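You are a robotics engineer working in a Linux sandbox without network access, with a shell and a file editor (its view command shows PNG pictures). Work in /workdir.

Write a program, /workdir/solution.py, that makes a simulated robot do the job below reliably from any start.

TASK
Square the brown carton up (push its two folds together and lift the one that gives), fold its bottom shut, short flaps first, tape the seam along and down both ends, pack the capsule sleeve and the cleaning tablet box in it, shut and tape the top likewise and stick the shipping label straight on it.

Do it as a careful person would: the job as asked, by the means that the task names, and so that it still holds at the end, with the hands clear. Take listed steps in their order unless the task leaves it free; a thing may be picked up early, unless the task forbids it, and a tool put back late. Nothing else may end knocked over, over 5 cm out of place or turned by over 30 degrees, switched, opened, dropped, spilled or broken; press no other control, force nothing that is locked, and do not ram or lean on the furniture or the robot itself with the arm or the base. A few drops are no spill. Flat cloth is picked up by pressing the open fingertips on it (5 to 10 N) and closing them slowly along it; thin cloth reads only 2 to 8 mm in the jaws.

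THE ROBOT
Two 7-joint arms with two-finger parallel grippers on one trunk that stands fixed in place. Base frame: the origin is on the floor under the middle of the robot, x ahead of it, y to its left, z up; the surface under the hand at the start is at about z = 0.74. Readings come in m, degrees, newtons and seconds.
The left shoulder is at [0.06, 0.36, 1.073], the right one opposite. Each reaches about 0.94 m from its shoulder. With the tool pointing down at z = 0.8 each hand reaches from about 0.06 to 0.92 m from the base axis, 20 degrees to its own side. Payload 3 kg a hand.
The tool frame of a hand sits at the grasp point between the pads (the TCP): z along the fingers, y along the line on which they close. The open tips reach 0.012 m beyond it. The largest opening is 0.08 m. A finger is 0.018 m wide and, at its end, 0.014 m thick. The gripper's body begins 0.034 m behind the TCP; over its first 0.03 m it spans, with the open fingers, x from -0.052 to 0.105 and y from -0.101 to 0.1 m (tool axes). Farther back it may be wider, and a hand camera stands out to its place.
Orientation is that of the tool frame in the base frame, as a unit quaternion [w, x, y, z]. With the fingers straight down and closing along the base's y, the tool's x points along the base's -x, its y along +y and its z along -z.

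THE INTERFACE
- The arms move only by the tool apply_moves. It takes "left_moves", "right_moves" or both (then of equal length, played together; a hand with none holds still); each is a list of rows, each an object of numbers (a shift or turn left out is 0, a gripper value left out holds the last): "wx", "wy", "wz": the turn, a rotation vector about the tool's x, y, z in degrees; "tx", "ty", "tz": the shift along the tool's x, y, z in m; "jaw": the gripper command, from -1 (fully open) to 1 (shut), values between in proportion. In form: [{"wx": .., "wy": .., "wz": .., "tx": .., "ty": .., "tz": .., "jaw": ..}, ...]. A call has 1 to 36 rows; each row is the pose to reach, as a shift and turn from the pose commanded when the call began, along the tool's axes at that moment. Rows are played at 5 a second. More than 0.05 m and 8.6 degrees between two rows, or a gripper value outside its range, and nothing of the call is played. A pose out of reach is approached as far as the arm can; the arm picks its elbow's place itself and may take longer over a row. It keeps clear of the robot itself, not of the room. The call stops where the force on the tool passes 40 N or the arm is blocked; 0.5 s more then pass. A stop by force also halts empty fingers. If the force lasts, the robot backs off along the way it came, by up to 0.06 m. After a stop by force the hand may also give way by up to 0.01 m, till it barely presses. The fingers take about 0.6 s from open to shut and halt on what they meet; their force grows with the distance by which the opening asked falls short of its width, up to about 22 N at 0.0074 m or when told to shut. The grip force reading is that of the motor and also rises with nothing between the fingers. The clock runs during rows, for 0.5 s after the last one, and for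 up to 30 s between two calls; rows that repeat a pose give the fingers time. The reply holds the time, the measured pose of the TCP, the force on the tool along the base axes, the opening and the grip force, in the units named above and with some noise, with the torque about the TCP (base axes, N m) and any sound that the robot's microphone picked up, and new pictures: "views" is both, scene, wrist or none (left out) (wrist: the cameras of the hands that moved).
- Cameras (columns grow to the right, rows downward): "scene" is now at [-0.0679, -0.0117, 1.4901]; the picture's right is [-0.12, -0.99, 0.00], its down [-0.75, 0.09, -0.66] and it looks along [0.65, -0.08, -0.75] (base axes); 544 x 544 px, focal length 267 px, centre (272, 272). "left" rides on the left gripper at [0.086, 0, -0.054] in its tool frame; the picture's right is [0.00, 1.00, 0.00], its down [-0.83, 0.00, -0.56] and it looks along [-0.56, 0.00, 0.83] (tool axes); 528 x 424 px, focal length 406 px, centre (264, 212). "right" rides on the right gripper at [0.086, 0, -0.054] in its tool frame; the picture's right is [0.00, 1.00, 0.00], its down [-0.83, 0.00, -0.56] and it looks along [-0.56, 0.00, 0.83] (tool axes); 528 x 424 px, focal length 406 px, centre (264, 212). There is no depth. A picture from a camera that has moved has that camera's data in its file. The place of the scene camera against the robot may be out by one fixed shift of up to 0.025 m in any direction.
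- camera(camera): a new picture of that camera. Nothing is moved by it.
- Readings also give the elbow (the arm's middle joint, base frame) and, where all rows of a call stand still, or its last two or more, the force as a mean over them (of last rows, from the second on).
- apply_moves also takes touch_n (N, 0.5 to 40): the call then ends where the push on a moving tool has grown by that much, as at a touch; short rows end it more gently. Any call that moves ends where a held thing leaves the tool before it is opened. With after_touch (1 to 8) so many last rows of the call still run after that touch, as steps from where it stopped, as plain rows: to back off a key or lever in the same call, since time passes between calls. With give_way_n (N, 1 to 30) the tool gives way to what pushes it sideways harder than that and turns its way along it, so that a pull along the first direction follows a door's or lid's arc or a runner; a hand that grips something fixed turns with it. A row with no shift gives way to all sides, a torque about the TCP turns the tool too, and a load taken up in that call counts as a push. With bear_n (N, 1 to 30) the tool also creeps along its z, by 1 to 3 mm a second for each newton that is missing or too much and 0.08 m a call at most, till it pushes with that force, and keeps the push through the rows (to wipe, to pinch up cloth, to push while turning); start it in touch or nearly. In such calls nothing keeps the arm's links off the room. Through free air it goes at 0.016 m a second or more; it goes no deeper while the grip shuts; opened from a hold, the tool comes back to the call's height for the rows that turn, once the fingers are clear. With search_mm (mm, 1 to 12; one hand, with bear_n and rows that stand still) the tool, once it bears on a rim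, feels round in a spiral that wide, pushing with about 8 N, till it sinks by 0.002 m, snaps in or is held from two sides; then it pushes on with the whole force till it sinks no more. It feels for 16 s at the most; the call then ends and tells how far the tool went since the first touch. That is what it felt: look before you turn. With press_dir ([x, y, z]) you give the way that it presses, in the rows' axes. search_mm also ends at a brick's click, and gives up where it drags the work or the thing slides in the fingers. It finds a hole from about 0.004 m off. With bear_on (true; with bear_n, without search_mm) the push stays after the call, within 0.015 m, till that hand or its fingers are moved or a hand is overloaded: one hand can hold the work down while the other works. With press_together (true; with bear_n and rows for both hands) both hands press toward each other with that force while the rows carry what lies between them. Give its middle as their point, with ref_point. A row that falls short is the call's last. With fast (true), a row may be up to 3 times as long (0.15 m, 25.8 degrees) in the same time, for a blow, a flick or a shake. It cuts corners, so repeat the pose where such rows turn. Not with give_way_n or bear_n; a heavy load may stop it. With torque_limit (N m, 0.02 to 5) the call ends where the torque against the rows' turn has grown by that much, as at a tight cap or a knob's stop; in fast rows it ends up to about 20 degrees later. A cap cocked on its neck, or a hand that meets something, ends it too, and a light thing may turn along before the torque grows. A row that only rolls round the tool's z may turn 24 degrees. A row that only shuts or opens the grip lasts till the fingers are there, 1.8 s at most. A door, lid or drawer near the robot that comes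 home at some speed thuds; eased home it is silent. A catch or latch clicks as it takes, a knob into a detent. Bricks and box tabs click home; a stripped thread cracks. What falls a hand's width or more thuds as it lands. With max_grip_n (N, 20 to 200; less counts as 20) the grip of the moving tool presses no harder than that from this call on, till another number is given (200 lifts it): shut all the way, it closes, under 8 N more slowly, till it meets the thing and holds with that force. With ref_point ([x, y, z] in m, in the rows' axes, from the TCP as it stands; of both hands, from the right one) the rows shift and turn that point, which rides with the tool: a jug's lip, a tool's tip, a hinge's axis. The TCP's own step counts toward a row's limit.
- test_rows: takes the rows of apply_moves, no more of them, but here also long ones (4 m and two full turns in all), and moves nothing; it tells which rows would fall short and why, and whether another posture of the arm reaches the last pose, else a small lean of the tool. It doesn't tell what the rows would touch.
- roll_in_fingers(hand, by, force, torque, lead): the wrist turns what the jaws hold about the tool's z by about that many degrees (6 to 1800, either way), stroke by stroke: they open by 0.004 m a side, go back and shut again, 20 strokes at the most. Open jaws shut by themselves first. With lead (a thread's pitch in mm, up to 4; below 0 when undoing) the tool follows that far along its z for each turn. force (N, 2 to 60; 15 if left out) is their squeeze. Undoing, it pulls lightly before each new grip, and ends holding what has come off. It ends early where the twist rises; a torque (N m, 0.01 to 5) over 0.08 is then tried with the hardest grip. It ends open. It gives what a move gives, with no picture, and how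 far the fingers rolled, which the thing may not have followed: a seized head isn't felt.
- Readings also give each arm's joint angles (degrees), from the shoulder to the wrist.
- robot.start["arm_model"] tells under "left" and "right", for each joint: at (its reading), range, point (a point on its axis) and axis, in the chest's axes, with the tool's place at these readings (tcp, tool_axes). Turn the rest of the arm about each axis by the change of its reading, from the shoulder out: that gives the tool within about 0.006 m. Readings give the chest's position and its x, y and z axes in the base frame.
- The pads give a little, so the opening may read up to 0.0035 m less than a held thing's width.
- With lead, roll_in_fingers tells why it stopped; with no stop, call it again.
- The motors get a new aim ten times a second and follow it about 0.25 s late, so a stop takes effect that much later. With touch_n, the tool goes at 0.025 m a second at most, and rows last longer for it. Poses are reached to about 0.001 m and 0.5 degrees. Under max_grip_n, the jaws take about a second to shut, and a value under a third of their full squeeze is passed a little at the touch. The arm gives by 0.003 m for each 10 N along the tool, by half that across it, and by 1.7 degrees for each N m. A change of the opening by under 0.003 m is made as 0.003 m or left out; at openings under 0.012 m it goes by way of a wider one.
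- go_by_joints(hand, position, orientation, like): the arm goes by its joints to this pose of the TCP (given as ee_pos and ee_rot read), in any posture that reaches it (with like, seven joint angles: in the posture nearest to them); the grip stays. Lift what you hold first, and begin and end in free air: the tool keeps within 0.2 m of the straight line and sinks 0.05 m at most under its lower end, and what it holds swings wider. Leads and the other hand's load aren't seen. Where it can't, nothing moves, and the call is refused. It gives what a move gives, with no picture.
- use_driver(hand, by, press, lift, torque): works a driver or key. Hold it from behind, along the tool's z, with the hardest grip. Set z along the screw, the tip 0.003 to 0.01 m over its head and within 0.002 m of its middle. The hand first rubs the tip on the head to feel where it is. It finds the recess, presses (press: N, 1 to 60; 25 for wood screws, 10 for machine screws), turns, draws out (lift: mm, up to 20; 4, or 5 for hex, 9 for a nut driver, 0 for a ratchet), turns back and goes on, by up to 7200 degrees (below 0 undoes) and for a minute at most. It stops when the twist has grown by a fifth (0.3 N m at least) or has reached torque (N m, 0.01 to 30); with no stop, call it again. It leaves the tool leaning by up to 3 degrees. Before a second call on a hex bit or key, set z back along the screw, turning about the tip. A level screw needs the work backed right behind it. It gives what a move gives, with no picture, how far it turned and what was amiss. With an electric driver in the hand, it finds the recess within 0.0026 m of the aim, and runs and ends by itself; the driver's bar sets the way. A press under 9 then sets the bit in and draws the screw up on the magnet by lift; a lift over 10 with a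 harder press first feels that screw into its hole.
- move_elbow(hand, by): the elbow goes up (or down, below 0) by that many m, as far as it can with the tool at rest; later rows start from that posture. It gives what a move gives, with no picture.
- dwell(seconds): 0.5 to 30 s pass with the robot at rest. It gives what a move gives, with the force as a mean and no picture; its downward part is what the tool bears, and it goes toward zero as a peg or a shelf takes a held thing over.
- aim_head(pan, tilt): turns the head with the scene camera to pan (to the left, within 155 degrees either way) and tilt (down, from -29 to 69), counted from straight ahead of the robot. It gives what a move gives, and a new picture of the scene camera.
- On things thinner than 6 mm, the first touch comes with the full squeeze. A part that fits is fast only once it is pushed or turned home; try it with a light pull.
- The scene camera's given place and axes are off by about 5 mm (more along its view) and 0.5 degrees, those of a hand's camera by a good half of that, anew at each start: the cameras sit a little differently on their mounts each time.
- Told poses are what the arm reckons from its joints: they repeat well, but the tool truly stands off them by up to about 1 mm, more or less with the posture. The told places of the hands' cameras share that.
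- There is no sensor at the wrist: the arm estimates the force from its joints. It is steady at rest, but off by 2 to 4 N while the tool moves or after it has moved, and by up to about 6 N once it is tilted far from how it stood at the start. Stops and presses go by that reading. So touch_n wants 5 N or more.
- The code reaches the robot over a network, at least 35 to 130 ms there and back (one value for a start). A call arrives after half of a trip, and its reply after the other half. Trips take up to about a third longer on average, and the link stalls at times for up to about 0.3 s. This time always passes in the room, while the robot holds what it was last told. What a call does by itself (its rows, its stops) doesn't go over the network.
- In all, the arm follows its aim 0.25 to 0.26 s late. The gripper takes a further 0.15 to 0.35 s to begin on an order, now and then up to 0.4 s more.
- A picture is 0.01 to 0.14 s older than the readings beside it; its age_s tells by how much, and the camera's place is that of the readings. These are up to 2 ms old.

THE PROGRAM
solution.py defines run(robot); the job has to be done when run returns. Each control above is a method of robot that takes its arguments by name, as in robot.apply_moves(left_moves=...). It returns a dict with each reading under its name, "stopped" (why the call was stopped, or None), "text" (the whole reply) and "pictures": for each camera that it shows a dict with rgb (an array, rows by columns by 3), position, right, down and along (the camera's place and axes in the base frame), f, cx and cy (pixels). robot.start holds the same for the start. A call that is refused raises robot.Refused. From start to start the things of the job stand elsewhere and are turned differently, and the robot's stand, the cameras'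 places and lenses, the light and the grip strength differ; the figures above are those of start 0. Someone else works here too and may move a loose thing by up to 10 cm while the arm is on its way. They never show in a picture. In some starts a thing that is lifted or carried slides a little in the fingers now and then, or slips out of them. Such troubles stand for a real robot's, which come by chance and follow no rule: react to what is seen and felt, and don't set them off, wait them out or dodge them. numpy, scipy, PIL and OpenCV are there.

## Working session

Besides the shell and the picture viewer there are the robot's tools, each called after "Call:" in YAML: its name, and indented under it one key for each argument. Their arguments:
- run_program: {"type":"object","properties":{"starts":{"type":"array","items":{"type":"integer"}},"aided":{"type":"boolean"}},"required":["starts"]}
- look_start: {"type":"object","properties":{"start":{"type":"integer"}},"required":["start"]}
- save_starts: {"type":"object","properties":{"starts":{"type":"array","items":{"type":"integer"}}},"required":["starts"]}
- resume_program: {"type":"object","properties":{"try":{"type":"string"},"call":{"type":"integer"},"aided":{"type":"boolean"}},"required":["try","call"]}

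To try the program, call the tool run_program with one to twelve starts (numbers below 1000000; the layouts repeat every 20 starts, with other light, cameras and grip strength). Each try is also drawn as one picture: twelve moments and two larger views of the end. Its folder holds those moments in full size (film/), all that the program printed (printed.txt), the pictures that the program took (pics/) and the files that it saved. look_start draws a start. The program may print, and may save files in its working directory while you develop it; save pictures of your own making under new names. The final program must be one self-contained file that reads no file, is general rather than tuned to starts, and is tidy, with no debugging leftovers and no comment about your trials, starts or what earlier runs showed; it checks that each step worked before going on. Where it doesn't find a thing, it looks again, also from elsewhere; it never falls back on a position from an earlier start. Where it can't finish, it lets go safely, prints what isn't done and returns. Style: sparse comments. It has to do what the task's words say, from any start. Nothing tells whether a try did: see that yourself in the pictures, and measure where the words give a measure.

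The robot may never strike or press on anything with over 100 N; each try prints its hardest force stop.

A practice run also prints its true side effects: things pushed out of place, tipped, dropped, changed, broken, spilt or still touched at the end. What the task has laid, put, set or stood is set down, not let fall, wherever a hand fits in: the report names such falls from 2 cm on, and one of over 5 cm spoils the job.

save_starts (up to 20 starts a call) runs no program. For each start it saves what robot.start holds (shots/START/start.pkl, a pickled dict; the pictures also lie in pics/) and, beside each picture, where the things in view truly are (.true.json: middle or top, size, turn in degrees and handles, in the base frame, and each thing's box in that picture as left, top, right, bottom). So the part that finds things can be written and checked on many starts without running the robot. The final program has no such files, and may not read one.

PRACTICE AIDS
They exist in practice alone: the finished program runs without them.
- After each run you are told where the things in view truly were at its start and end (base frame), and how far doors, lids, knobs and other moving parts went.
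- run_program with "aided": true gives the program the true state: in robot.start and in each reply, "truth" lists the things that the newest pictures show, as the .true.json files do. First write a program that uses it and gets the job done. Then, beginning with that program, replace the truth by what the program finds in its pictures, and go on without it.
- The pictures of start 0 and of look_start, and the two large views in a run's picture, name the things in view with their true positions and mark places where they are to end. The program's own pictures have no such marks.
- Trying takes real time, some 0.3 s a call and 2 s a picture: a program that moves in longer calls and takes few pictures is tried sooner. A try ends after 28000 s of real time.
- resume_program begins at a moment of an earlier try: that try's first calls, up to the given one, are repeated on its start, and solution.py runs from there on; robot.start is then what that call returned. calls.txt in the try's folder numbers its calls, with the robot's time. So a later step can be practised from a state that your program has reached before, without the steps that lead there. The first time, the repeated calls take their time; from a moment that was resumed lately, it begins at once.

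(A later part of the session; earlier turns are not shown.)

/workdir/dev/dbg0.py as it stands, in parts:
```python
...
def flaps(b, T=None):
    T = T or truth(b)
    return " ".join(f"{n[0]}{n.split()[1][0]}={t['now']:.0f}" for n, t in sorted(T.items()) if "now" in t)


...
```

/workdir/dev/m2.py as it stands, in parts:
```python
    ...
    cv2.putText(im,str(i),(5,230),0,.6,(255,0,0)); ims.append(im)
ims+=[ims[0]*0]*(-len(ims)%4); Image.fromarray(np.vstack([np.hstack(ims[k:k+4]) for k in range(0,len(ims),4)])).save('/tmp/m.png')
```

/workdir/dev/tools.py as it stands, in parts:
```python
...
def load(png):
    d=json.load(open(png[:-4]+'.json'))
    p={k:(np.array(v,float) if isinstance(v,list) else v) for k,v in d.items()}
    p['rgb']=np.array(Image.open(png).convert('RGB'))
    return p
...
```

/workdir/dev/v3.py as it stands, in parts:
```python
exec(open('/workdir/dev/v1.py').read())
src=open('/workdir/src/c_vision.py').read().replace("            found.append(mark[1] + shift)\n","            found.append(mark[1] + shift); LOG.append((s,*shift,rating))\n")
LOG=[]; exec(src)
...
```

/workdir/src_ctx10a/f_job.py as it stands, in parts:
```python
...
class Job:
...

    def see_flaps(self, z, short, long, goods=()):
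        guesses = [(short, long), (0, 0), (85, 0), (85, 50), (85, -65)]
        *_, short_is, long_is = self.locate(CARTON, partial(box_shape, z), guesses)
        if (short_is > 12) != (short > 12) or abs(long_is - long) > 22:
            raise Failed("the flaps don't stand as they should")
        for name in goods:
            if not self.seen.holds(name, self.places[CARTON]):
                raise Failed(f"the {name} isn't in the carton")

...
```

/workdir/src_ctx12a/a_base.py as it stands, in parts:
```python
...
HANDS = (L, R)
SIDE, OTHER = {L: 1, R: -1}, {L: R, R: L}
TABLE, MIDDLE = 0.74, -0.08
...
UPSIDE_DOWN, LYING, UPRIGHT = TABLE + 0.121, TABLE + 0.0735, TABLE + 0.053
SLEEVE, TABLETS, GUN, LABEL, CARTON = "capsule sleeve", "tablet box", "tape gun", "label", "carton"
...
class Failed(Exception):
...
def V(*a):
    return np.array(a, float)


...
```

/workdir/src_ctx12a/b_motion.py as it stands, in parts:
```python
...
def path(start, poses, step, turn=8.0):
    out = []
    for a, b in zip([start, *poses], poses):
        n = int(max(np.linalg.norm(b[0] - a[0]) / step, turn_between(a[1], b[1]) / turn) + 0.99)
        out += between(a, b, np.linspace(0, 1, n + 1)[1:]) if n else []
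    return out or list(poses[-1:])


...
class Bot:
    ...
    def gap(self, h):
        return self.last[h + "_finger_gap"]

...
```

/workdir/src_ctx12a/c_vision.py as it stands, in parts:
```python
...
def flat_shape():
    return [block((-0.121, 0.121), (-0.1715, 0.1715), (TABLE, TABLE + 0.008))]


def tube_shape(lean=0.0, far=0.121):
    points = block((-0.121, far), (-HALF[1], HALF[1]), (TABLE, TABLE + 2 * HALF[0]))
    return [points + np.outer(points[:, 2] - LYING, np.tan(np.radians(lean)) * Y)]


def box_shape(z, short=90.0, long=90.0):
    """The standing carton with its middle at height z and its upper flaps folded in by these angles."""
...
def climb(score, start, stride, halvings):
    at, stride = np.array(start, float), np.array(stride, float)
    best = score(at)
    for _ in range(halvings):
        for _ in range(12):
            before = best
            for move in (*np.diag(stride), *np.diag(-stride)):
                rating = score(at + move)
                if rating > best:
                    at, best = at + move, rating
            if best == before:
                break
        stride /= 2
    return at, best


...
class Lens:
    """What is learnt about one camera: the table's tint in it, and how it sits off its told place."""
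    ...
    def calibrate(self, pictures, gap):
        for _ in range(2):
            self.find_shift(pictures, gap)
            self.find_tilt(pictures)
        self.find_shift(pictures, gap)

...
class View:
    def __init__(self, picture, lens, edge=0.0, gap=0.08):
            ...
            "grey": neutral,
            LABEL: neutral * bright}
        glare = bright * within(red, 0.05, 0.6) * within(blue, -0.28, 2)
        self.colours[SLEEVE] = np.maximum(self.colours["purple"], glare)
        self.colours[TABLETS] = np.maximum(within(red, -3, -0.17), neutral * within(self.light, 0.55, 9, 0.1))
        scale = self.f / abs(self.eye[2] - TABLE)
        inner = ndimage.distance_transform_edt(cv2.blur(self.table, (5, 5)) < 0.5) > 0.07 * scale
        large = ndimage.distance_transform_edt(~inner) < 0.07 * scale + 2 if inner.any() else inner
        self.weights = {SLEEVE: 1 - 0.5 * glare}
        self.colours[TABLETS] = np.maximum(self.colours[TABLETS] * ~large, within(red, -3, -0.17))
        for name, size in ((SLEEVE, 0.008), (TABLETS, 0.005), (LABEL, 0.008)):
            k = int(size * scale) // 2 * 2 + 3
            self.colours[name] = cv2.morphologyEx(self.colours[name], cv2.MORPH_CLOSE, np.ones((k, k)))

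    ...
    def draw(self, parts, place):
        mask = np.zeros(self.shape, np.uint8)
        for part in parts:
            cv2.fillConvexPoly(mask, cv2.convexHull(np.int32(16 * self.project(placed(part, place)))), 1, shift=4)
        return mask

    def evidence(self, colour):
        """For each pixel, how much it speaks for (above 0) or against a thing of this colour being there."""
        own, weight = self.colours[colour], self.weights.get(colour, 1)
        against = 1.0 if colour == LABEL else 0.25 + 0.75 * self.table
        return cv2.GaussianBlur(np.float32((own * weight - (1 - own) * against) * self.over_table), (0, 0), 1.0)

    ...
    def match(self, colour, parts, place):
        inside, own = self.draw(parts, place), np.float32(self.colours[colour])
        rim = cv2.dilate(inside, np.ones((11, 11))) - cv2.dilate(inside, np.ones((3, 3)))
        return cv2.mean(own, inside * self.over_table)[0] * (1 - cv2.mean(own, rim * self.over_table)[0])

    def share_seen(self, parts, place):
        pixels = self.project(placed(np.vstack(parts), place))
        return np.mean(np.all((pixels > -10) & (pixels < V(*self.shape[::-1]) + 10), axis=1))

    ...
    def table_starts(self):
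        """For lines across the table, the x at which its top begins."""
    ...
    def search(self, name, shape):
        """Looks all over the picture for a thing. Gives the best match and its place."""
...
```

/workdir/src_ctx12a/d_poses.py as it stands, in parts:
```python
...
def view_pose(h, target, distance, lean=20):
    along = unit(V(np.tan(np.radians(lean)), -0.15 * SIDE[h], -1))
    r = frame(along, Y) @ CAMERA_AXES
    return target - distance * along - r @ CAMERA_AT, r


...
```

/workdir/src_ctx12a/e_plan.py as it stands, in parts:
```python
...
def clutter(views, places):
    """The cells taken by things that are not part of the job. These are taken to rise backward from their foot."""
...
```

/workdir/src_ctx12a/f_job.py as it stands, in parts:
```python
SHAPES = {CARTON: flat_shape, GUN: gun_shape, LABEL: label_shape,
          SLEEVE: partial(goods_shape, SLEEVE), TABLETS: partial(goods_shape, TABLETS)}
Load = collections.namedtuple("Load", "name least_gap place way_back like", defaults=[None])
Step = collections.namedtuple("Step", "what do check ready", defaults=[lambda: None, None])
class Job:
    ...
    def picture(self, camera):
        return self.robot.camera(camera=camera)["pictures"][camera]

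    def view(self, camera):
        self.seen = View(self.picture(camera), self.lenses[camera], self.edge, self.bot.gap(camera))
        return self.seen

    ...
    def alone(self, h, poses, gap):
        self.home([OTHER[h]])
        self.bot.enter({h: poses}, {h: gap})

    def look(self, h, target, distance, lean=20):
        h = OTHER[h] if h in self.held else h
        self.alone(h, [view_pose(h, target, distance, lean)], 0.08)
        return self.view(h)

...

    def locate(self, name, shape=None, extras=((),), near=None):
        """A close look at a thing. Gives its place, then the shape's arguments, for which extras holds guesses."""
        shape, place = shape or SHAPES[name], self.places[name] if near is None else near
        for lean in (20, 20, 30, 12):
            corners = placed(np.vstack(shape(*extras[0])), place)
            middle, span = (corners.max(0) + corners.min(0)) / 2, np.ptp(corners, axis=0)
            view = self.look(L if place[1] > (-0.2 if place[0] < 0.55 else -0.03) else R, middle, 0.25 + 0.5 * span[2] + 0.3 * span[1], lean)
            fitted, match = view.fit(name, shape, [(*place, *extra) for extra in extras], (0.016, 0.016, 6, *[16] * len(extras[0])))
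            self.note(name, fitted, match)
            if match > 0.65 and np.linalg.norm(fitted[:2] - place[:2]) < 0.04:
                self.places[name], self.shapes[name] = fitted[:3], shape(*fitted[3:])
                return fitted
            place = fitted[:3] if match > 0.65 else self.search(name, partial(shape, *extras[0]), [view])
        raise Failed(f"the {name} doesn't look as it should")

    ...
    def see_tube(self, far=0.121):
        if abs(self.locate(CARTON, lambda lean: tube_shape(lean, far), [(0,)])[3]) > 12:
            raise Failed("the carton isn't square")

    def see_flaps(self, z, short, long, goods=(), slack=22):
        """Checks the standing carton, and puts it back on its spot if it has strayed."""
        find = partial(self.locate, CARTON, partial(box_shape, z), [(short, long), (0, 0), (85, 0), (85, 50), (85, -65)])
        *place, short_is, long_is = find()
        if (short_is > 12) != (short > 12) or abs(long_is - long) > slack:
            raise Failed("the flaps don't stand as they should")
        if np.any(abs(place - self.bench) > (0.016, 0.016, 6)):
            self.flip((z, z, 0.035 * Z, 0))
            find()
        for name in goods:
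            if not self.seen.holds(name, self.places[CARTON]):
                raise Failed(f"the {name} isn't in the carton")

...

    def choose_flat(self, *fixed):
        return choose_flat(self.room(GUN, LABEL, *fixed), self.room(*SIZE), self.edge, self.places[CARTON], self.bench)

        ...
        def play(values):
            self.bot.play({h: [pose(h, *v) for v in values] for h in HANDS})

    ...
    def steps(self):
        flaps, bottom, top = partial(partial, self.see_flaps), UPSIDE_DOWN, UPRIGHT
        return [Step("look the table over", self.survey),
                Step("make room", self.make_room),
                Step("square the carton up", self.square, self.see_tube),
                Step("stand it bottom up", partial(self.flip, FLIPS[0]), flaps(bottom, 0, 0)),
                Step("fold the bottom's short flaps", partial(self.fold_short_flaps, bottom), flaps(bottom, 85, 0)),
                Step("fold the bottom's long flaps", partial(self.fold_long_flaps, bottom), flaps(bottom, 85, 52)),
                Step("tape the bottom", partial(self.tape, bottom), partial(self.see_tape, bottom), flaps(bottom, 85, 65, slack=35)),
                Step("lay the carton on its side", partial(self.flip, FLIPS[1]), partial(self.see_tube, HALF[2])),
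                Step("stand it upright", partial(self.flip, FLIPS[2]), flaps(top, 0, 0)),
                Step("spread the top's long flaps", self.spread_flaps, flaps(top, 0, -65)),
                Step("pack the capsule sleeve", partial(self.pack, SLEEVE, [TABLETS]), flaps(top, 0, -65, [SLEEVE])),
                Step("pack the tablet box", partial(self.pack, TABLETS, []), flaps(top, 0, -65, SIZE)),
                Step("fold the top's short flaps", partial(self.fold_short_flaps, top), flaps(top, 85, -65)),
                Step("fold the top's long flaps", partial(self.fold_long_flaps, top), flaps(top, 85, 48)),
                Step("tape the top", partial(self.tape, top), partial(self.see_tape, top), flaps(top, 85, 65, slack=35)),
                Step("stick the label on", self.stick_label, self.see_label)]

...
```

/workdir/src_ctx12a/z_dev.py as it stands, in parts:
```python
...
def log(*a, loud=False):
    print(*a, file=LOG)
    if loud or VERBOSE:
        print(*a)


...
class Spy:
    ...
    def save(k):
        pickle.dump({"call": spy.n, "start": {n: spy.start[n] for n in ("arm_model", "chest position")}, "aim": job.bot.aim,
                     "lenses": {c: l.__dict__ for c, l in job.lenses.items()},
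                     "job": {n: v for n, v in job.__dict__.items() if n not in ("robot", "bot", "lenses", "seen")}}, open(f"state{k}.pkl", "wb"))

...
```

```bash
cd /workdir && cat > dev/h.py <<'E'
# offline harness: from h import *
import sys,pickle,time,glob,json,os
from PIL import Image
for _f in sorted(glob.glob('/workdir/src/[a-f]_*.py')): exec(open(_f).read())
np.set_printoptions(precision=3, suppress=True, linewidth=200)
def pic(f):
    j=json.load(open(f[:-4]+'.json')); j['rgb']=np.array(Image.open(f).convert('RGB')); return j
def rundir(p): return glob.glob(f'/workdir/runs/{p}*')[0]
def pics(d,h): return sorted(glob.glob(f'{d}/pics/*_{h}.png'))
def state(d,k): return pickle.load(open(f'{d}/state{k}.pkl','rb'))
def lenses(d,k=1):
    out={}
    for h,v in state(d,k)['lenses'].items(): out[h]=Lens(); out[h].__dict__.update(v)
    return out
E
cat > /tmp/a.py <<'E'
import sys; sys.path.insert(0,'/workdir/dev')
from h import *
d=rundir('114_start408')
for h in HANDS:
    fs=pics(d,h); lens=Lens(); lens.calibrate([pic(fs[1]),pic(fs[2])],0.08)
    for f in fs[1:5]:
        v=View(pic(f),lens,0.29); m,p=v.search(CARTON,flat_shape)
        print(f[-14:],round(m,2),p, p is not None and (v.share_seen(flat_shape(),p), v.match(CARTON,flat_shape(),p)))
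E
python /tmp/a.py
```

```text
s/005_left.png 0.49 [ 0.395 -0.044 -8.   ] (np.float64(0.5), 0.9831223782069658)
s/008_left.png 0.73 [ 0.395 -0.043 -8.   ] (np.float64(0.75), 0.9764375519439528)
s/016_left.png 0.49 [ 0.395 -0.042 -7.75 ] (np.float64(0.5), 0.9818638559369914)
s/023_left.png 0.47 [ 0.394 -0.045 -8.5  ] (np.float64(0.5), 0.9373947903306005)
/006_right.png 0.49 [ 0.399 -0.033 -8.   ] (np.float64(0.5), 0.9889678934334019)
/009_right.png 0.61 [ 0.399 -0.034 -8.   ] (np.float64(0.625), 0.9750984766207647)
/019_right.png 0.36 [ 0.533 -0.615  1.75 ] (np.float64(0.5), 0.7128499574999914)
/027_right.png 0.48 [ 0.397 -0.036 -8.75 ] (np.float64(0.5), 0.9669355097700985)
```

```bash
cd /workdir && python - <<'E'
import re
p='src/f_job.py'; s=open(p).read()
old=s[s.index("    def look(self, h, target"):s.index("    def locate(self")]
new='''    def look(self, target, distance, lean=20):
        h = L if target[1] > (-0.2 if target[0] < 0.55 else -0.03) else R
        h = OTHER[h] if h in self.held else h
        self.alone(h, [view_pose(h, target, distance, lean)], 0.08)
        return self.view(h)

    def search(self, name, shape, views):
        """Looks for a thing in these views and, while it isn't found, at the best guess and all over the table."""
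        spots, guessing = [(0.45, -0.05), (0.5, -0.4), (0.5, 0.3), (0.65, -0.1)], False
        while True:
            match, place = max((view.search(name, shape) for view in views), key=lambda result: result[0])
            if match > 0.5:
                return place
            guessing = match > 0.3 and not guessing
            if not (guessing or spots):
                raise Failed(f"the {name} wasn't found")
            x, y = place[:2] if guessing else spots.pop(0)
            views = [self.look(V(min(x, 0.7), y, TABLE), 0.42)]

'''
s=s.replace(old,new)
s=s.replace("view = self.look(L if place[1] > (-0.2 if place[0] < 0.55 else -0.03) else R, middle, 0.25","view = self.look(middle, 0.25")
old=s[s.index("        for h in HANDS:\n            self.lenses[h].calibrate"):s.index("    def choose_flat(self")]
new='''        for h in HANDS:
            pictures[h].append(self.picture(h))
            self.lenses[h].calibrate(pictures[h], self.bot.gap(h))
        starts = sum((View(pictures[h][0], self.lenses[h]).table_starts() for h in HANDS), [])
        if len(starts) < 5:
            raise Failed("the table's edge wasn't found")
        self.edge = float(np.percentile(starts, 25))
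        views = [View(pictures[h][i], self.lenses[h], self.edge) for i in (0, 1) for h in HANDS]
        self.places = {name: self.search(name, shape, views) for name, shape in SHAPES.items()}
        self.clutter = clutter(views[:2], self.places)

'''
s=s.replace(old,new); open(p,'w').write(s)
E
sed -n '/^3 stand/,/^5 fold/p' runs/114_start409/log.txt | grep -v "^  J" | cut -c1-200
```

```text
3 stand it bottom up t188 c75
  confirm car [ 6 2 -1] 0.8434
  car 0.447 -0.109 [  0.6  -0.2 -17.2] m0.61 err 7 -0 -3.3 bb0 bw94 lb-0 lw86
  car 0.445 -0.109 [  0.6   0.  -16. ] m0.61 err 5 -0 -3.3 bb0 bw94 lb-0 lw86
  car 0.446 -0.108 [ 1.1 -0.2  0.2] m0.84 err 6 0 -2.9 bb0 bw94 lb-0 lw86
4 fold the bottom's short  t227 c90
  confirm car [-10 -3 -2] 0.9052
  car 0.455 -0.109 [  3.1  85.  -35.5] m0.73 err 15 -0 -1.2 bb-2 bw93 lb98 lw87
  TROUBLE c105 ['see_flaps']
[(array([ 0.368, -0.061,  1.194]), [33.5, -5.0, 14.0, 106.0, 16.3, 84.1, 41.2]), (array([ 0.38, -0.46,  1.06]), [-6.0, -38.9, -10.9, 155.9, -7.4, 62.9, -11.1])]
  car 0.458 -0.109 [  3.1  23.5 -34. ] m0.70 err 18 -0 -1.2 bb-2 bw93 lb98 lw87
  car 0.474 -0.108 [  3.4  85.  -49. ] m0.69 err 34 1 -0.8 bb-2 bw93 lb98 lw87
  TROUBLE c111 ['see_flaps']
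[(array([ 0.38 , -0.06 ,  1.194]), [32.9, -3.7, 13.6, 104.6, 16.3, 84.3, 40.5]), (array([ 0.38, -0.46,  1.06]), [-6.0, -38.9, -10.9, 155.9, -7.4, 62.9, -11.1])]
  car 0.465 -0.109 [  2.8  23.5 -34. ] m0.68 err 25 -0 -1.4 bb-2 bw93 lb98 lw87
  car 0.468 -0.108 [  3.2  85.  -40.5] m0.70 err 29 1 -1.1 bb-2 bw93 lb98 lw87
  TROUBLE c117 ['see_flaps']
[(array([ 0.387, -0.061,  1.194]), [32.8, -2.6, 13.5, 103.3, 15.7, 84.7, 40.6]), (array([ 0.38, -0.46,  1.06]), [-6.0, -38.9, -10.9, 155.9, -7.4, 62.8, -11.1])]
  car 0.473 -0.108 [  3.2  85.  -44. ] m0.68 err 34 1 -1.1 bb-2 bw93 lb98 lw87
  car 0.463 -0.109 [  3.3  23.8 -32.2] m0.68 err 24 -0 -0.9 bb-2 bw93 lb98 lw87
  TROUBLE c123 ['see_flaps']
[(array([ 0.395, -0.06 ,  1.194]), [32.4, -1.6, 13.3, 102.1, 15.5, 85.2, 39.5]), (array([ 0.38, -0.46,  1.06]), [-6.0, -38.9, -10.8, 155.9, -7.4, 62.8, -11.1])]
  car 0.471 -0.108 [  3.7  85.  -44. ] m0.69 err 32 1 -0.5 bb-2 bw93 lb98 lw87
  car 0.499 -0.108 [  1.5  85.  -96.2] m0.63 err 60 0 -2.8 bb-2 bw93 lb98 lw87
  car 0.446 -0.109 [  2.1  28.  -18. ] m0.69 err 6 -1 -2.1 bb-2 bw93 lb98 lw87
5 fold the bottom's long f t332 c131
```

```bash
cd /workdir && cat > /tmp/a.py <<'E'
import sys; sys.path.insert(0,'/workdir/dev')
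from h import *
d=rundir('114_start409'); ls=lenses(d,4); st=state(d,4)['job']
fs=pics(d,'left'); print([f[-12:-9] for f in fs])
ims=[]
for f in fs:
    n=int(f[-12:-9])
    if 95<n<135:
        v=View(pic(f),ls[L],st['edge']); im=pic(f)['rgb'].copy()
        m=v.draw(box_shape(UPSIDE_DOWN,0,0),(0.44,-0.109,4)); cv2.drawContours(im,cv2.findContours(m,0,1)[0],-1,(0,255,0),1)
        cv2.putText(im,str(n),(5,20),0,0.7,(255,255,0))
        ims.append(np.hstack([im,np.dstack([np.uint8(255*v.colours[CARTON])]*3)]))
Image.fromarray(np.vstack(ims[:4])).save('/tmp/m.png')
E
python /tmp/a.py
```

```text
['000', '005', '008', '039', '051', '063', '069', '097', '101', '110', '113', '115', '120', '132', '136', '138', '142', '144', '148', '150', '154', '156', '158', '165', '179', '190', '234', '238', '243', '251', '258', '265', '272', '285', '287', '289', '299', '315', '319', '330', '335', '349', '359', '402', '407', '411', '445']
```

View /tmp/m.png

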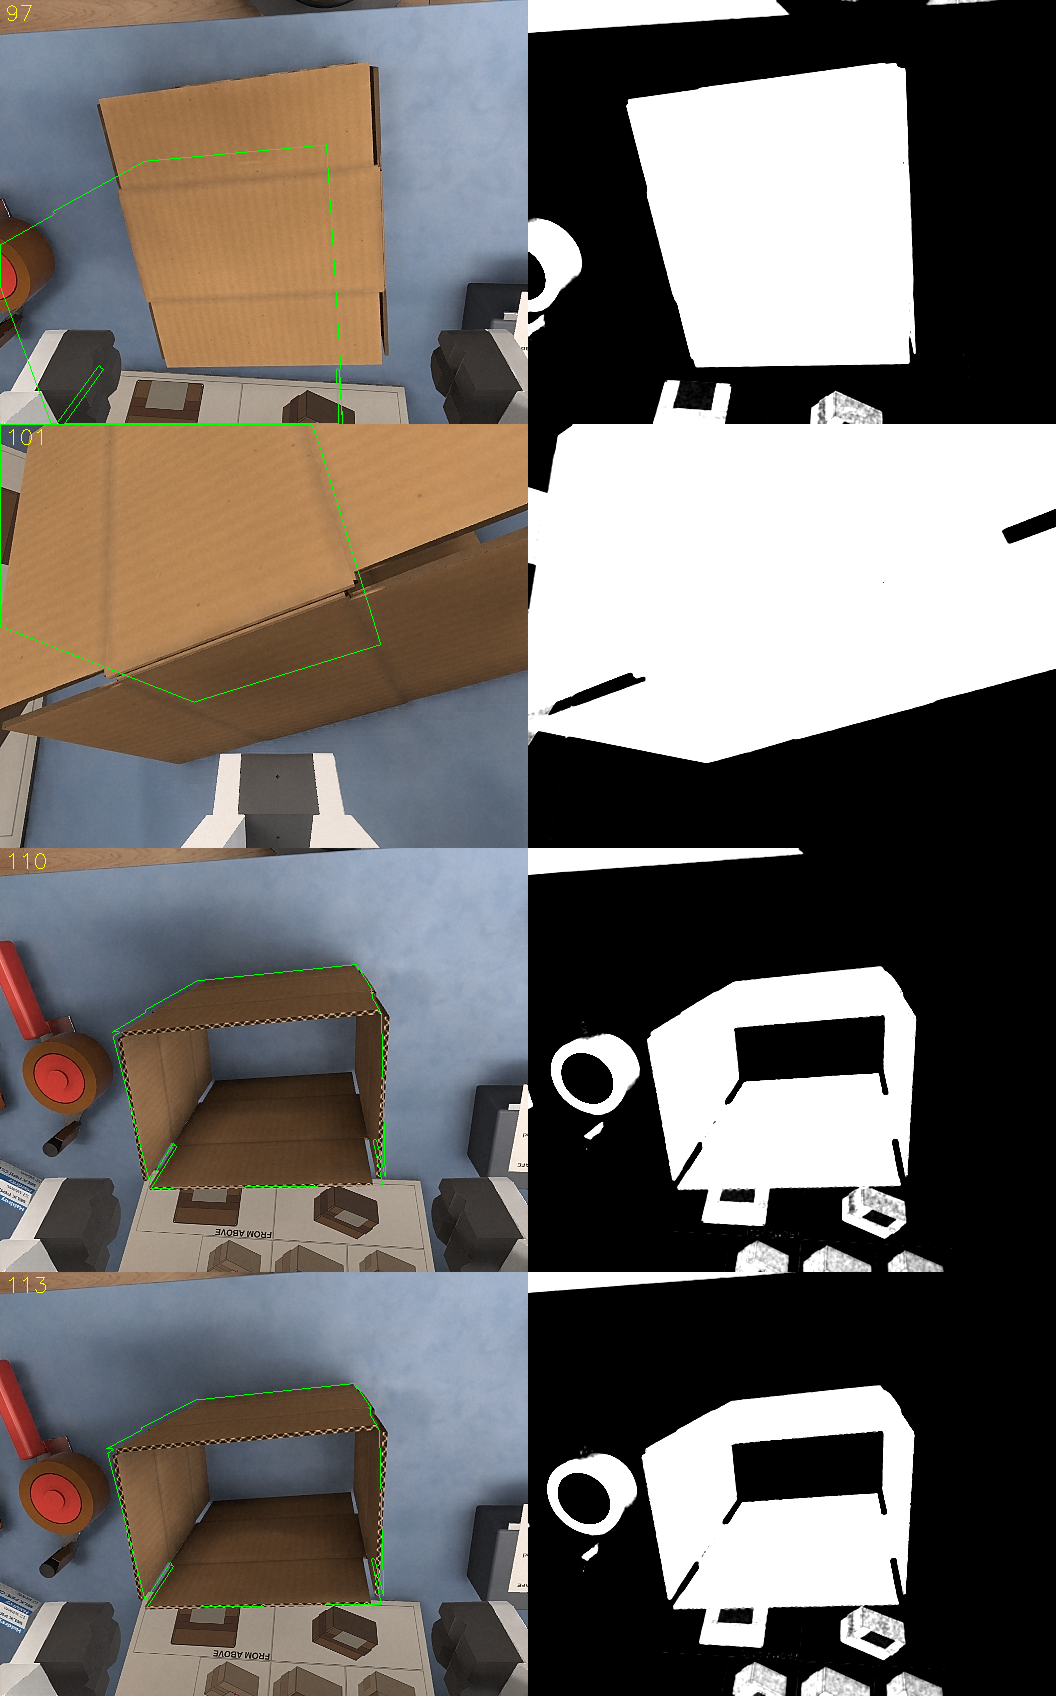

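```bash
cd /workdir && cat > dev/cases.py <<'E'
# builds dev/cases.pkl: (run, step, kind, picture file, log line) for aided full runs
from h import *
import re
out=[]
for d in sorted(glob.glob('/workdir/runs/*_start*')):
    if int(d.split('/')[-1][:3])<106 or not os.path.exists(d+'/state1.pkl'): continue
    fs=sorted(f for h in HANDS for f in pics(d,h) if not f.split('/')[-1].startswith('000'))
    fs.sort(key=lambda f:int(f.split('/')[-1].split('_')[0]))
    seq=[None]*4; step=0
    for line in open(d+'/log.txt'):
        m=re.match(r'(\d+) ',line)
        if m: step=int(m[1])
        if re.match(r'  (car|cap|tab|tap|lab) ',line): seq.append((step,line.split()[0],line.strip()))
        elif line.startswith('  confirm'): seq.append((step,'confirm',line.strip()))
        elif line.startswith('  tails'): seq+= [(step,'tail',line.strip())]*2
    print(d[-12:],len(fs),len(seq))
    if len(fs)==len(seq): out+=[(d,*s[:2],f,s[2]) for s,f in zip(seq,fs) if s]
pickle.dump(out,open('/workdir/dev/cases.pkl','wb')); print(len(out))
E
cd dev && python cases.py
```

```text
106_start215 63 63
106_start216 63 63
106_start218 55 55
106_start219 4 4
107_start301 52 52
107_start307 52 52
107_start315 56 56
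107_start319 50 50
114_start405 54 54
114_start406 54 54
114_start409 61 61
114_start410 48 48
114_start411 50 50
114_start413 64 64
114_start414 50 50
716
```

```bash
cd /workdir/dev && cat > fit1.py <<'E'
from h import *
import re
from multiprocessing import Pool
C=[c for c in pickle.load(open('/workdir/dev/cases.pkl','rb')) if c[2]=='car' and c[1]>2 and c[1]!=7]
def parse(c):
    d,step,_,f,line=c
    m=re.match(r'car (\S+) (\S+) \[(.*)\] m(\S+) err (\S+) (\S+) (\S+) (.*)',line)
    if not m: return None
    rest=[float(x) for x in m[3].split()]
    if len(rest)!=3: return None
    fit=V(float(m[1]),float(m[2]),rest[0]); err=V(float(m[5])/1000,float(m[6])/1000,float(m[7]))
    fl=dict(re.findall(r'([a-z]+)(-?\d+)',m[8])); e='b' if step<7 else 't'
    return fit-err,err,rest[1:],float(fl.get('l'+e,'nan')),float(fl.get('b'+e,'nan'))
EXPECT={3:(0,0),4:(85,0),5:(85,52),6:(90,90),8:(0,0),9:(0,-65),10:(0,-65),11:(0,-65),12:(85,-65),13:(85,48),14:(90,90)}
def view(c):
    return View(pic(c[3]),lenses(c[0])[c[3].split('_')[-1][:-4]],state(c[0],1)['job']['edge'])
def one(c):
    p=parse(c)
    if p is None or c[1] not in EXPECT: return
    true,err,old,short,long=p; z=UPSIDE_DOWN if c[1]<7 else UPRIGHT
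    rng=np.random.default_rng(int(c[3][-12:-9]) if c[3][-12:-9].isdigit() else 0)
    f,m=FIT(view(c),z,true+rng.normal(size=3)*(0.006,0.006,2),EXPECT[c[1]])
    return c[0][-3:],c[1],c[3][-12:-9],*(err*(1000,1000,1)),*((f[:3]-true)*(1000,1000,1)),short,long,f[3],f[4],m
def FIT(v,z,place,expect):
    extras=[expect,(0, 0), (85, 0), (85, 50), (85, -65)]
    return v.fit(CARTON,partial(box_shape,z),[(*place,*e) for e in extras],(0.016,0.016,6,16,16))
def main():
    with Pool(2) as p: rs=[r for r in p.map(one,C) if r]
    A=np.array([r[1:2]+r[3:] for r in rs],float)
    for s in sorted(set(A[:,0])):
        a=A[A[:,0]==s]; print(int(s),len(a),'old max',abs(a[:,1:4]).max(0).round(1),'new mean',a[:,4:7].mean(0).round(1),'sd',a[:,4:7].std(0).round(1),'max',abs(a[:,4:7]).max(0).round(1),'long err %.0f..%.0f'%(np.nanmin(a[:,10]-a[:,8]),np.nanmax(a[:,10]-a[:,8])),'m %.2f'%a[:,11].min())
    for r in rs:
        if max(abs(r[6]),abs(r[7]))>4.5 or abs(r[12]-r[10])>14 or (r[11]>12)!=(r[9]>12): print(*r[:3],V(*r[6:]).round(1))
if __name__=='__main__': main()
E
time python fit1.py
```

```text
3 16 old max [7.  3.  3.3] new mean [ 3.1 -0.  -1.5] sd [1.4 1.2 0.8] max [5.7 3.5 3.3] long err -18..3 m 0.61
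4 23 old max [60.   2.   2.8] new mean [10.  -0.1 -0.7] sd [10.7  1.1  0.5] max [31.2  2.9  2.2] long err -46..2 m 0.66
5 14 old max [3.  4.  0.8] new mean [1.8 1.1 0.1] sd [0.7 1.2 0.3] max [2.6 3.5 0.9] long err 1..4 m 0.92
6 16 old max [3. 4. 1.] new mean [ 1.5  0.8 -0.1] sd [1.  1.2 0.3] max [3.1 3.1 0.6] long err -10..0 m 0.89
8 14 old max [3.  2.  1.4] new mean [ 1.2 -0.4  0.9] sd [1.  1.3 0.3] max [2.4 2.6 1.4] long err -0..2 m 0.93
9 16 old max [3.  2.  1.5] new mean [ 2.4 -0.6  1.1] sd [2.1 1.1 0.3] max [6.4 2.5 1.5] long err -11..2 m 0.92
10 14 old max [3.  2.  1.6] new mean [ 2.3 -0.8  1.1] sd [1.9 1.  0.3] max [5.4 2.2 1.4] long err -11..0 m 0.85
11 15 old max [5.  2.  1.5] new mean [ 1.9 -0.6  1.2] sd [1.9 1.4 0.2] max [6.1 2.9 1.6] long err -12..2 m 0.78
12 14 old max [7.  2.  1.5] new mean [ 3.5 -0.6  0.9] sd [2.1 1.  0.4] max [6.6 2.1 1.6] long err -11..2 m 0.86
13 14 old max [2.  2.  0.7] new mean [ 0.9 -0.5  0.3] sd [0.8 1.2 0.3] max [2.5 2.9 0.7] long err 2..5 m 0.89
14 23 old max [2.  2.  0.5] new mean [ 0.6 -0.3  0.2] sd [0.7 1.1 0.2] max [2.2 2.3 0.5] long err -7..6 m 0.86
301 10 280 [  5.4  -0.8   1.2  -0.  -64.   -0.5 -75.    0.9]
307 9 269 [  5.1  -0.6   1.4  -0.  -63.   -0.2 -72.8   0.9]
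307 10 283 [  5.1  -1.4   1.3  -0.  -63.   -0.8 -72.    0.9]
307 11 297 [  6.1  -1.6   1.4  -0.  -63.   -0.5 -72.    0.8]
319 12 291 [  6.    0.1   1.   82.  -64.   32.  -72.    0.9]
409 3 110 [  5.5   0.3  -3.3  -0.    0.    0.  -18.2   0.6]
409 3 113 [  5.3   0.2  -3.1  -0.    0.   -0.2 -17.2   0.6]
409 3 115 [ 5.7 -0.  -2.6 -0.   0.  -0.2  1.   0.8]
409 4 132 [  6.7  -0.2  -2.2  98.   -2.   85.  -18.    0.7]
409 4 136 [ 31.2   1.5  -0.8  98.   -2.   85.  -48.    0.7]
409 4 138 [ 18.5   0.4  -0.7  98.   -2.   85.  -34.2   0.7]
409 4 142 [ 24.1   0.3  -1.6  98.   -2.   85.  -33.2   0.7]
409 4 144 [ 23.4   0.5  -1.2  98.   -2.   85.  -35.    0.7]
409 4 148 [ 30.9   1.1  -1.   98.   -2.   85.  -40.2   0.7]
409 4 150 [ 25.4   0.1  -1.4  98.   -2.   85.  -33.2   0.7]
409 4 156 [ 24.8  -0.1  -1.4  98.   -2.   85.  -33.8   0.7]
409 4 158 [ 12.5  -0.8  -0.7  98.   -2.   23.8 -34.5   0.7]
409 9 285 [  4.9  -1.8   1.1  -0.  -63.   -0.2 -71.8   0.9]
409 12 330 [  6.6  -2.    1.   82.  -63.   85.  -73.    0.9]
411 9 249 [  4.6  -1.3   1.   -0.  -64.   -0.5 -74.8   0.9]
414 9 232 [  6.4   0.5   0.7  -0.  -64.   -0.2 -74.2   0.9]
414 10 250 [  4.6   1.    0.5  -0.  -64.   -0.2 -72.2   0.9]
414 12 280 [  6.4  -0.1   0.5  82.  -64.   85.  -74.8   0.9]
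real	0m37.084s
user	1m4.643s
sys	0m1.902s
```

```bash
cd /workdir && python - <<'E'
p='src/c_vision.py'; s=open(p).read()
s=s.replace('''        self.weights = {SLEEVE: 1 - 0.5 * glare}
''','''        beside_paper = ndimage.distance_transform_edt(cv2.blur(neutral, (5, 5)) < 0.7) < 0.03 * scale
        self.weights = {SLEEVE: 1 - 0.5 * glare, CARTON: 1 - 0.7 * beside_paper}
''')
s=s.replace('''        against = 1.0 if colour == LABEL else 0.25 + 0.75 * self.table
''','''        against = {LABEL: 1.0, CARTON: 0.25 + 0.75 * np.maximum(self.table, self.colours["grey"])}.get(colour, 0.25 + 0.75 * self.table)
''')
open(p,'w').write(s)
E
cd dev; time python fit1.py
```

```text
3 16 old max [7.  3.  3.3] new mean [ 3.1  0.1 -1.1] sd [0.7 1.1 0.3] max [4.7 3.3 1.8] long err 2..4 m 0.68
4 23 old max [60.   2.   2.8] new mean [ 2.6 -0.7 -0.3] sd [0.7 1.  0.2] max [3.8 2.4 0.7] long err 1..3 m 0.83
5 14 old max [3.  4.  0.8] new mean [1.8 0.9 0.2] sd [0.7 1.  0.5] max [2.6 2.7 1.2] long err 1..48 m 0.88
6 16 old max [3. 4. 1.] new mean [ 1.4  0.3 -0. ] sd [1.  1.1 0.3] max [3.1 2.6 0.7] long err -10..0 m 0.89
8 14 old max [3.  2.  1.4] new mean [ 1.8 -0.6  0.5] sd [1.1 1.3 0.3] max [3.4 2.4 1.2] long err 1..3 m 0.91
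9 16 old max [3.  2.  1.5] new mean [ 2.2 -0.6  0.9] sd [2.3 1.3 0.3] max [5.7 2.8 1.5] long err -12..6 m 0.90
10 14 old max [3.  2.  1.6] new mean [ 1.9 -0.9  1.1] sd [2.8 1.1 0.3] max [5.9 2.5 1.5] long err -12..6 m 0.84
11 15 old max [5.  2.  1.5] new mean [ 2.  -0.7  1.2] sd [2.8 1.5 0.2] max [8.6 2.9 1.6] long err -16..3 m 0.77
12 14 old max [7.  2.  1.5] new mean [ 4.4 -1.   0.9] sd [3.1 1.  0.4] max [8.4 2.9 1.4] long err -16..9 m 0.82
13 14 old max [2.  2.  0.7] new mean [ 1.2 -1.   0.6] sd [0.9 1.2 0.4] max [2.5 2.5 1.2] long err 3..7 m 0.89
14 23 old max [2.  2.  0.5] new mean [ 0.8 -1.1  0.3] sd [0.8 1.1 0.2] max [2.7 3.  0.7] long err -5..6 m 0.86
215 11 379 [  5.6  -1.9   1.2  -0.  -64.   -0.5 -75.8   0.8]
216 12 310 [  5.3  -1.4   0.6  82.  -63.   85.  -76.    0.9]
218 5 134 [  1.3   2.   -0.7  90.   52.   85.  100.    0.9]
218 12 356 [  5.    0.9   1.1  82.  -63.   32.  -73.5   0.9]
301 10 280 [  5.9  -0.8   0.9  -0.  -64.    0.  -76.5   0.8]
301 12 310 [  5.8  -1.9   1.   82.  -64.   85.  -77.8   0.8]
307 9 269 [  5.6  -0.9   1.3  -0.  -63.    0.5 -75.    0.9]
307 10 283 [  5.1  -1.6   1.1  -0.  -63.   -0.2 -73.    0.9]
307 11 297 [  8.6  -1.9   1.2  -0.  -63.   -0.2 -78.8   0.8]
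307 12 312 [  6.7  -1.9   1.4  82.  -63.   85.  -75.    0.9]
315 9 299 [  5.7  -1.3   0.9  -0.  -64.    0.2 -76.    0.9]
315 12 342 [  5.6  -0.8   0.9  82.  -63.   85.  -77.    0.9]
319 12 291 [  5.3  -0.6   1.   82.  -64.   85.  -72.2   0.9]
405 11 289 [  5.7  -0.2   0.7  -0.  -63.    0.  -78.5   0.8]
405 12 305 [ -4.6   0.4  -0.1  82.  -63.   85.  -54.2   0.9]
409 3 115 [ 4.7 -0.  -1.8 -0.   0.   0.2  3.8  0.8]
409 9 285 [  5.1  -2.1   1.   -0.  -63.    0.  -73.8   0.9]
409 10 299 [  4.7  -1.1   1.2  -0.  -63.    0.  -72.    0.8]
409 12 330 [  8.4  -2.    1.1  82.  -63.   85.  -78.    0.8]
411 9 249 [  5.6  -1.3   0.9  -0.  -64.    0.  -76.5   0.9]
413 10 262 [  5.3  -0.8   1.3  -0.  -64.    0.  -75.5   0.8]
414 5 130 [ 2.4  0.7 -0.9 89.  53.  85.  88.   0.9]
414 10 250 [  5.6   0.8   0.5  -0.  -64.    0.5 -75.2   0.8]
414 12 280 [  8.4  -0.6   0.7  82.  -64.   85.  -79.5   0.9]
real	0m39.453s
user	1m7.794s
sys	0m1.502s
```

```bash
cd /workdir/dev && cat > fit2.py <<'E'
from fit1 import *
HY=[(0,0),(85,0),(85,50),(90,90),(0,-64),(85,-64)]
def two(c):
    p=parse(c)
    if p is None or c[1] not in EXPECT: return
    true,err,old,short,long=p; z=UPSIDE_DOWN if c[1]<7 else UPRIGHT
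    rng=np.random.default_rng(int(c[3][-12:-9]))
    v=view(c); g=true+rng.normal(size=3)*(0.006,0.006,2); ev=v.evidence(CARTON); out=[]
    for hy in HY:
        parts=box_shape(z,*hy); f,m=v.fit(CARTON,lambda:parts,[g]); out.append(((ev*v.draw(parts,f)).sum(),f,m))
    k=int(np.argmin([abs(a-short)+abs(b-long) for a,b in HY])); s=np.array([o[0] for o in out])
    return c[0][-3:],c[1],c[3][-12:-9],*((out[k][1]-true)*(1000,1000,1)),out[k][2],*(s[k]-s)
with Pool(2) as p: rs=[r for r in p.map(two,C) if r]
A=np.array([r[1:2]+r[3:] for r in rs],float)
for s in sorted(set(A[:,0])):
    a=A[A[:,0]==s]; print(int(s),len(a),'mean',a[:,1:4].mean(0).round(1),'sd',a[:,1:4].std(0).round(1),'max',abs(a[:,1:4]).max(0).round(1),'m %.2f'%a[:,4].min(),'least lead',a[:,5:].min(0).round().astype(int),'median',np.median(a[:,5:],0).round().astype(int))
E
time python fit2.py
```

```text
3 16 mean [ 1.2  0.3 -1. ] sd [0.8 1.2 0.4] max [2.7 3.8 1.9] m 0.72 least lead [   0 3241 7564 8390 5422 9186] median [    0  4459  9936 10744 10625 14006]
4 23 mean [ 1.9 -0.7 -0.1] sd [1.1 1.  0.4] max [3.4 2.4 0.8] m 0.84 least lead [ 3942     0  5204  4308 10155  4586] median [ 5969     0  6502  5648 14243  9338]
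5 14 mean [1.4 1.  0.1] sd [0.8 1.1 0.3] max [2.4 3.  0.6] m 0.89 least lead [13770  5344     0  -112 11602  5362] median [15767 11301     0    -3 24596 19859]
6 16 mean [ 1.3  0.2 -0. ] sd [1.  1.2 0.3] max [3.1 2.6 0.8] m 0.88 least lead [17181  7294  1028     0 15751  7378] median [22000 15492  1577     0 29412 21338]
8 14 mean [-0.  -0.4  1.3] sd [1.1 1.3 0.2] max [1.8 2.6 1.6] m 0.94 least lead [    0  4670  9857 10766  7230  9636] median [    0  5197 10852 11712 15148 17692]
9 16 mean [-0.  -0.5  1.2] sd [1.4 1.2 0.4] max [3.3 2.8 1.9] m 0.94 least lead [    0  5147 10776 11685     0  5151] median [16288 20740 27090 27681     0  5738]
10 14 mean [-0.1 -0.7  1.2] sd [1.7 1.1 0.5] max [3.2 2.2 1.9] m 0.86 least lead [ 8574 13468 19822 20804     0  5365] median [16889 21071 27034 26627     0  5768]
11 15 mean [-0.1 -0.6  1.2] sd [1.9 1.2 0.3] max [3.3 2.4 1.8] m 0.78 least lead [ 8402 12202 13946 14039     0  5309] median [16649 21523 22500 22905     0  5992]
12 14 mean [ 0.  -0.7  0.6] sd [2.  1.  0.4] max [4.4 2.9 1.4] m 0.85 least lead [ 5889 10807 15658 20379  8266     0] median [28689 18918 26775 25473  9269     0]
13 14 mean [ 1.1 -1.   0.7] sd [0.8 1.2 0.3] max [2.5 2.4 1.1] m 0.89 least lead [12272  5225     0   142 10328  5063] median [16452 10947     0   227 29663 23771]
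14 23 mean [ 0.8 -1.1  0.3] sd [0.7 1.1 0.2] max [2.3 3.3 0.6] m 0.86 least lead [15397  6217     0     0 12345  5920] median [26460 16456  1840     0 34717 25343]
real	0m30.719s
user	0m50.434s
sys	0m1.859s
```

```bash
cd /workdir && python - <<'E'
p='src/c_vision.py'; s=open(p).read()
s=s.replace('''            for move in (*np.diag(stride), *np.diag(-stride)):
''','''            for move in filter(any, (*np.diag(stride), *np.diag(-stride))):
''')
open(p,'w').write(s)
p='src/f_job.py'; s=open(p).read()
s=s.replace('''    def locate(self, name, shape=None, extras=((),), near=None):
        """A close look at a thing. Gives its place, then the shape's arguments, for which extras holds guesses."""''',
'''    def locate(self, name, shape=None, extras=((),), play=0, near=None):
        """A close look at a thing. Gives its place, then the shape's arguments: one of extras, refined if it has play."""''')
s=s.replace("(0.016, 0.016, 6, *[16] * len(extras[0])))","(0.016, 0.016, 6, *[play] * len(extras[0])))")
s=s.replace("tube_shape(lean, far), [(0,)])[3])","tube_shape(lean, far), [(0,)], 16)[3])")
s=s.replace('''    def see_flaps(self, z, short, long, goods=(), slack=22):''','''    def see_flaps(self, z, short, long, goods=()):''')
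s=s.replace('''        find = partial(self.locate, CARTON, partial(box_shape, z), [(short, long), (0, 0), (85, 0), (85, 50), (85, -65)])
        *place, short_is, long_is = find()
        if (short_is > 12) != (short > 12) or abs(long_is - long) > slack:
            raise Failed("the flaps don't stand as they should")
        if np.any(abs(place - self.bench) > (0.016, 0.016, 6)):''','''        find = partial(self.locate, CARTON, partial(box_shape, z), sorted(FLAP_STATES, key=lambda state: state != (short, long)))
        place, angles = np.split(find(), [3])
        if np.any(np.sign(angles) != np.sign((short, long))):
            raise Failed("the flaps don't stand as they should")
        if np.any(abs(place - self.bench) > (0.016, 0.016, 6)):''')
s=s.replace('''Load = collections''','''FLAP_STATES = ((0, 0), (85, 0), (85, 50), (90, 90), (0, -64), (85, -64))
Load = collections''')
s=s.replace("flaps(bottom, 85, 52)","flaps(bottom, 85, 50)").replace("flaps(top, 85, 48)","flaps(top, 85, 50)").replace(", -65",", -64")
s=s.replace("flaps(bottom, 85, 65, slack=35)","flaps(bottom, 85, 50)").replace("flaps(top, 85, 65, slack=35)","flaps(top, 85, 50)")
open(p,'w').write(s)
E
grep -n "flaps(" src/f_job.py | cut -c1-170; cd dev; cat > fit3.py <<'E'
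from fit1 import *
A=pickle.load(open('/workdir/dev/cases.pkl','rb'))
BEFORE={4:(0,0),5:(85,0),6:(85,50),7:(90,90),9:(0,0),12:(0,-64),13:(85,-64),14:(85,50)}
GAP={4:.08,5:.06,6:.08,7:0,9:.06,12:.08,13:.06,14:.08}
jobs=[]; last=None
for c in A:
    if c[2]=='car': last=parse(c)
    if c[2]=='confirm' and ' car ' in c[4] and c[1] in BEFORE and last: jobs.append((c,last[0]))
def three(j):
    c,true=j; z=UPSIDE_DOWN if c[1]<8 else UPRIGHT; parts=box_shape(z,*BEFORE[c[1]])
    v=View(pic(c[3]),lenses(c[0])[L],state(c[0],1)['job']['edge'],GAP[c[1]]); out=[]
    for off in ((0,0,0),(0.04,0,0),(-0.04,0,0),(0,0.04,0),(0,-0.04,0)):
        g=true+off; f,m=v.fit(CARTON,lambda:parts,[g],(0.006,0.006,3),4,whole=False)
        out.append((max(abs(f-g)/(0.014,0.014,10)),m,(f-g)*(1000,1000,1)))
    return c[0][-3:],c[1],c[3][-12:-9],out,c[4]
if __name__=='__main__':
    with Pool(2) as p: rs=p.map(three,jobs)
    for s in BEFORE:
        a=[r for r in rs if r[1]==s]; e=np.array([r[3][0][2] for r in a])
        print(s,len(a),'mean',e.mean(0).round(1),'max',abs(e).max(0).round(1),'m %.2f'%min(r[3][0][1] for r in a),'missed',[sum(r[3][k][0]<=1 and r[3][k][1]>=0.5 for r in a) for k in range(1,5)])
    for r in rs:
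        if r[3][0][0]>0.8: print(*r[:3],r[3][0][2],r[4])
E
python fit3.py
```

```text
83:    def see_flaps(self, z, short, long, goods=()):
97:        self.see_flaps(z, 90, 90)
270:    def fold_short_flaps(self, z):
273:    def fold_long_flaps(self, z):
276:    def spread_flaps(self):
462:                Step("stand it bottom up", partial(self.flip, FLIPS[0]), flaps(bottom, 0, 0)),
463:                Step("fold the bottom's short flaps", partial(self.fold_short_flaps, bottom), flaps(bottom, 85, 0)),
464:                Step("fold the bottom's long flaps", partial(self.fold_long_flaps, bottom), flaps(bottom, 85, 50)),
465:                Step("tape the bottom", partial(self.tape, bottom), partial(self.see_tape, bottom), flaps(bottom, 85, 50)),
467:                Step("stand it upright", partial(self.flip, FLIPS[2]), flaps(top, 0, 0)),
468:                Step("spread the top's long flaps", self.spread_flaps, flaps(top, 0, -64)),
469:                Step("pack the capsule sleeve", partial(self.pack, SLEEVE, [TABLETS]), flaps(top, 0, -64, [SLEEVE])),
470:                Step("pack the tablet box", partial(self.pack, TABLETS, []), flaps(top, 0, -64, SIZE)),
471:                Step("fold the top's short flaps", partial(self.fold_short_flaps, top), flaps(top, 85, -64)),
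472:                Step("fold the top's long flaps", partial(self.fold_long_flaps, top), flaps(top, 85, 50)),
473:                Step("tape the top", partial(self.tape, top), partial(self.see_tape, top), flaps(top, 85, 50)),
4 14 mean [-5.3 -2.6 -3.3] max [8.3 5.3 7.1] m 0.69 missed [np.int64(0), np.int64(0), np.int64(0), np.int64(0)]
5 14 mean [3.9 1.9 0.4] max [5.3 4.5 9.8] m 0.63 missed [np.int64(0), np.int64(0), np.int64(0), np.int64(0)]
6 15 mean [1.  6.1 0.2] max [ 3.  23.3  1.5] m 0.60 missed [np.int64(0), np.int64(0), np.int64(0), np.int64(0)]
7 14 mean [ 1.3 -6.5 -0.1] max [3.  7.5 0.8] m 0.76 missed [np.int64(0), np.int64(0), np.int64(0), np.int64(0)]
9 16 mean [2.4 2.7 0.2] max [6.  6.8 1.5] m 0.56 missed [np.int64(0), np.int64(0), np.int64(0), np.int64(0)]
12 14 mean [ 4.3 -3.2  2.6] max [6.7 4.5 3.8] m 0.80 missed [np.int64(0), np.int64(0), np.int64(0), np.int64(0)]
13 14 mean [ 3.2 -2.7 -0.2] max [4.5 4.5 0.8] m 0.90 missed [np.int64(0), np.int64(0), np.int64(0), np.int64(0)]
14 21 mean [-0.4  1.1 -0.6] max [ 6. 21.  3.] m 0.54 missed [np.int64(0), np.int64(0), np.int64(0), np.int64(0)]
218 5 123 [ 0.    4.5  -9.75] confirm car [ 2 2 -1] 0.7663
218 6 213 [ 1.5  23.25  0.75] confirm car [ 0.75 0.75 -0.75] 0.9246
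413 14 391 [ 0.75  21.    -1.125] confirm car [-0.75 -0.75 -0.375] 0.9600
413 14 461 [ 0.    21.    -1.125] confirm car [-2 2 0] 0.9585
```

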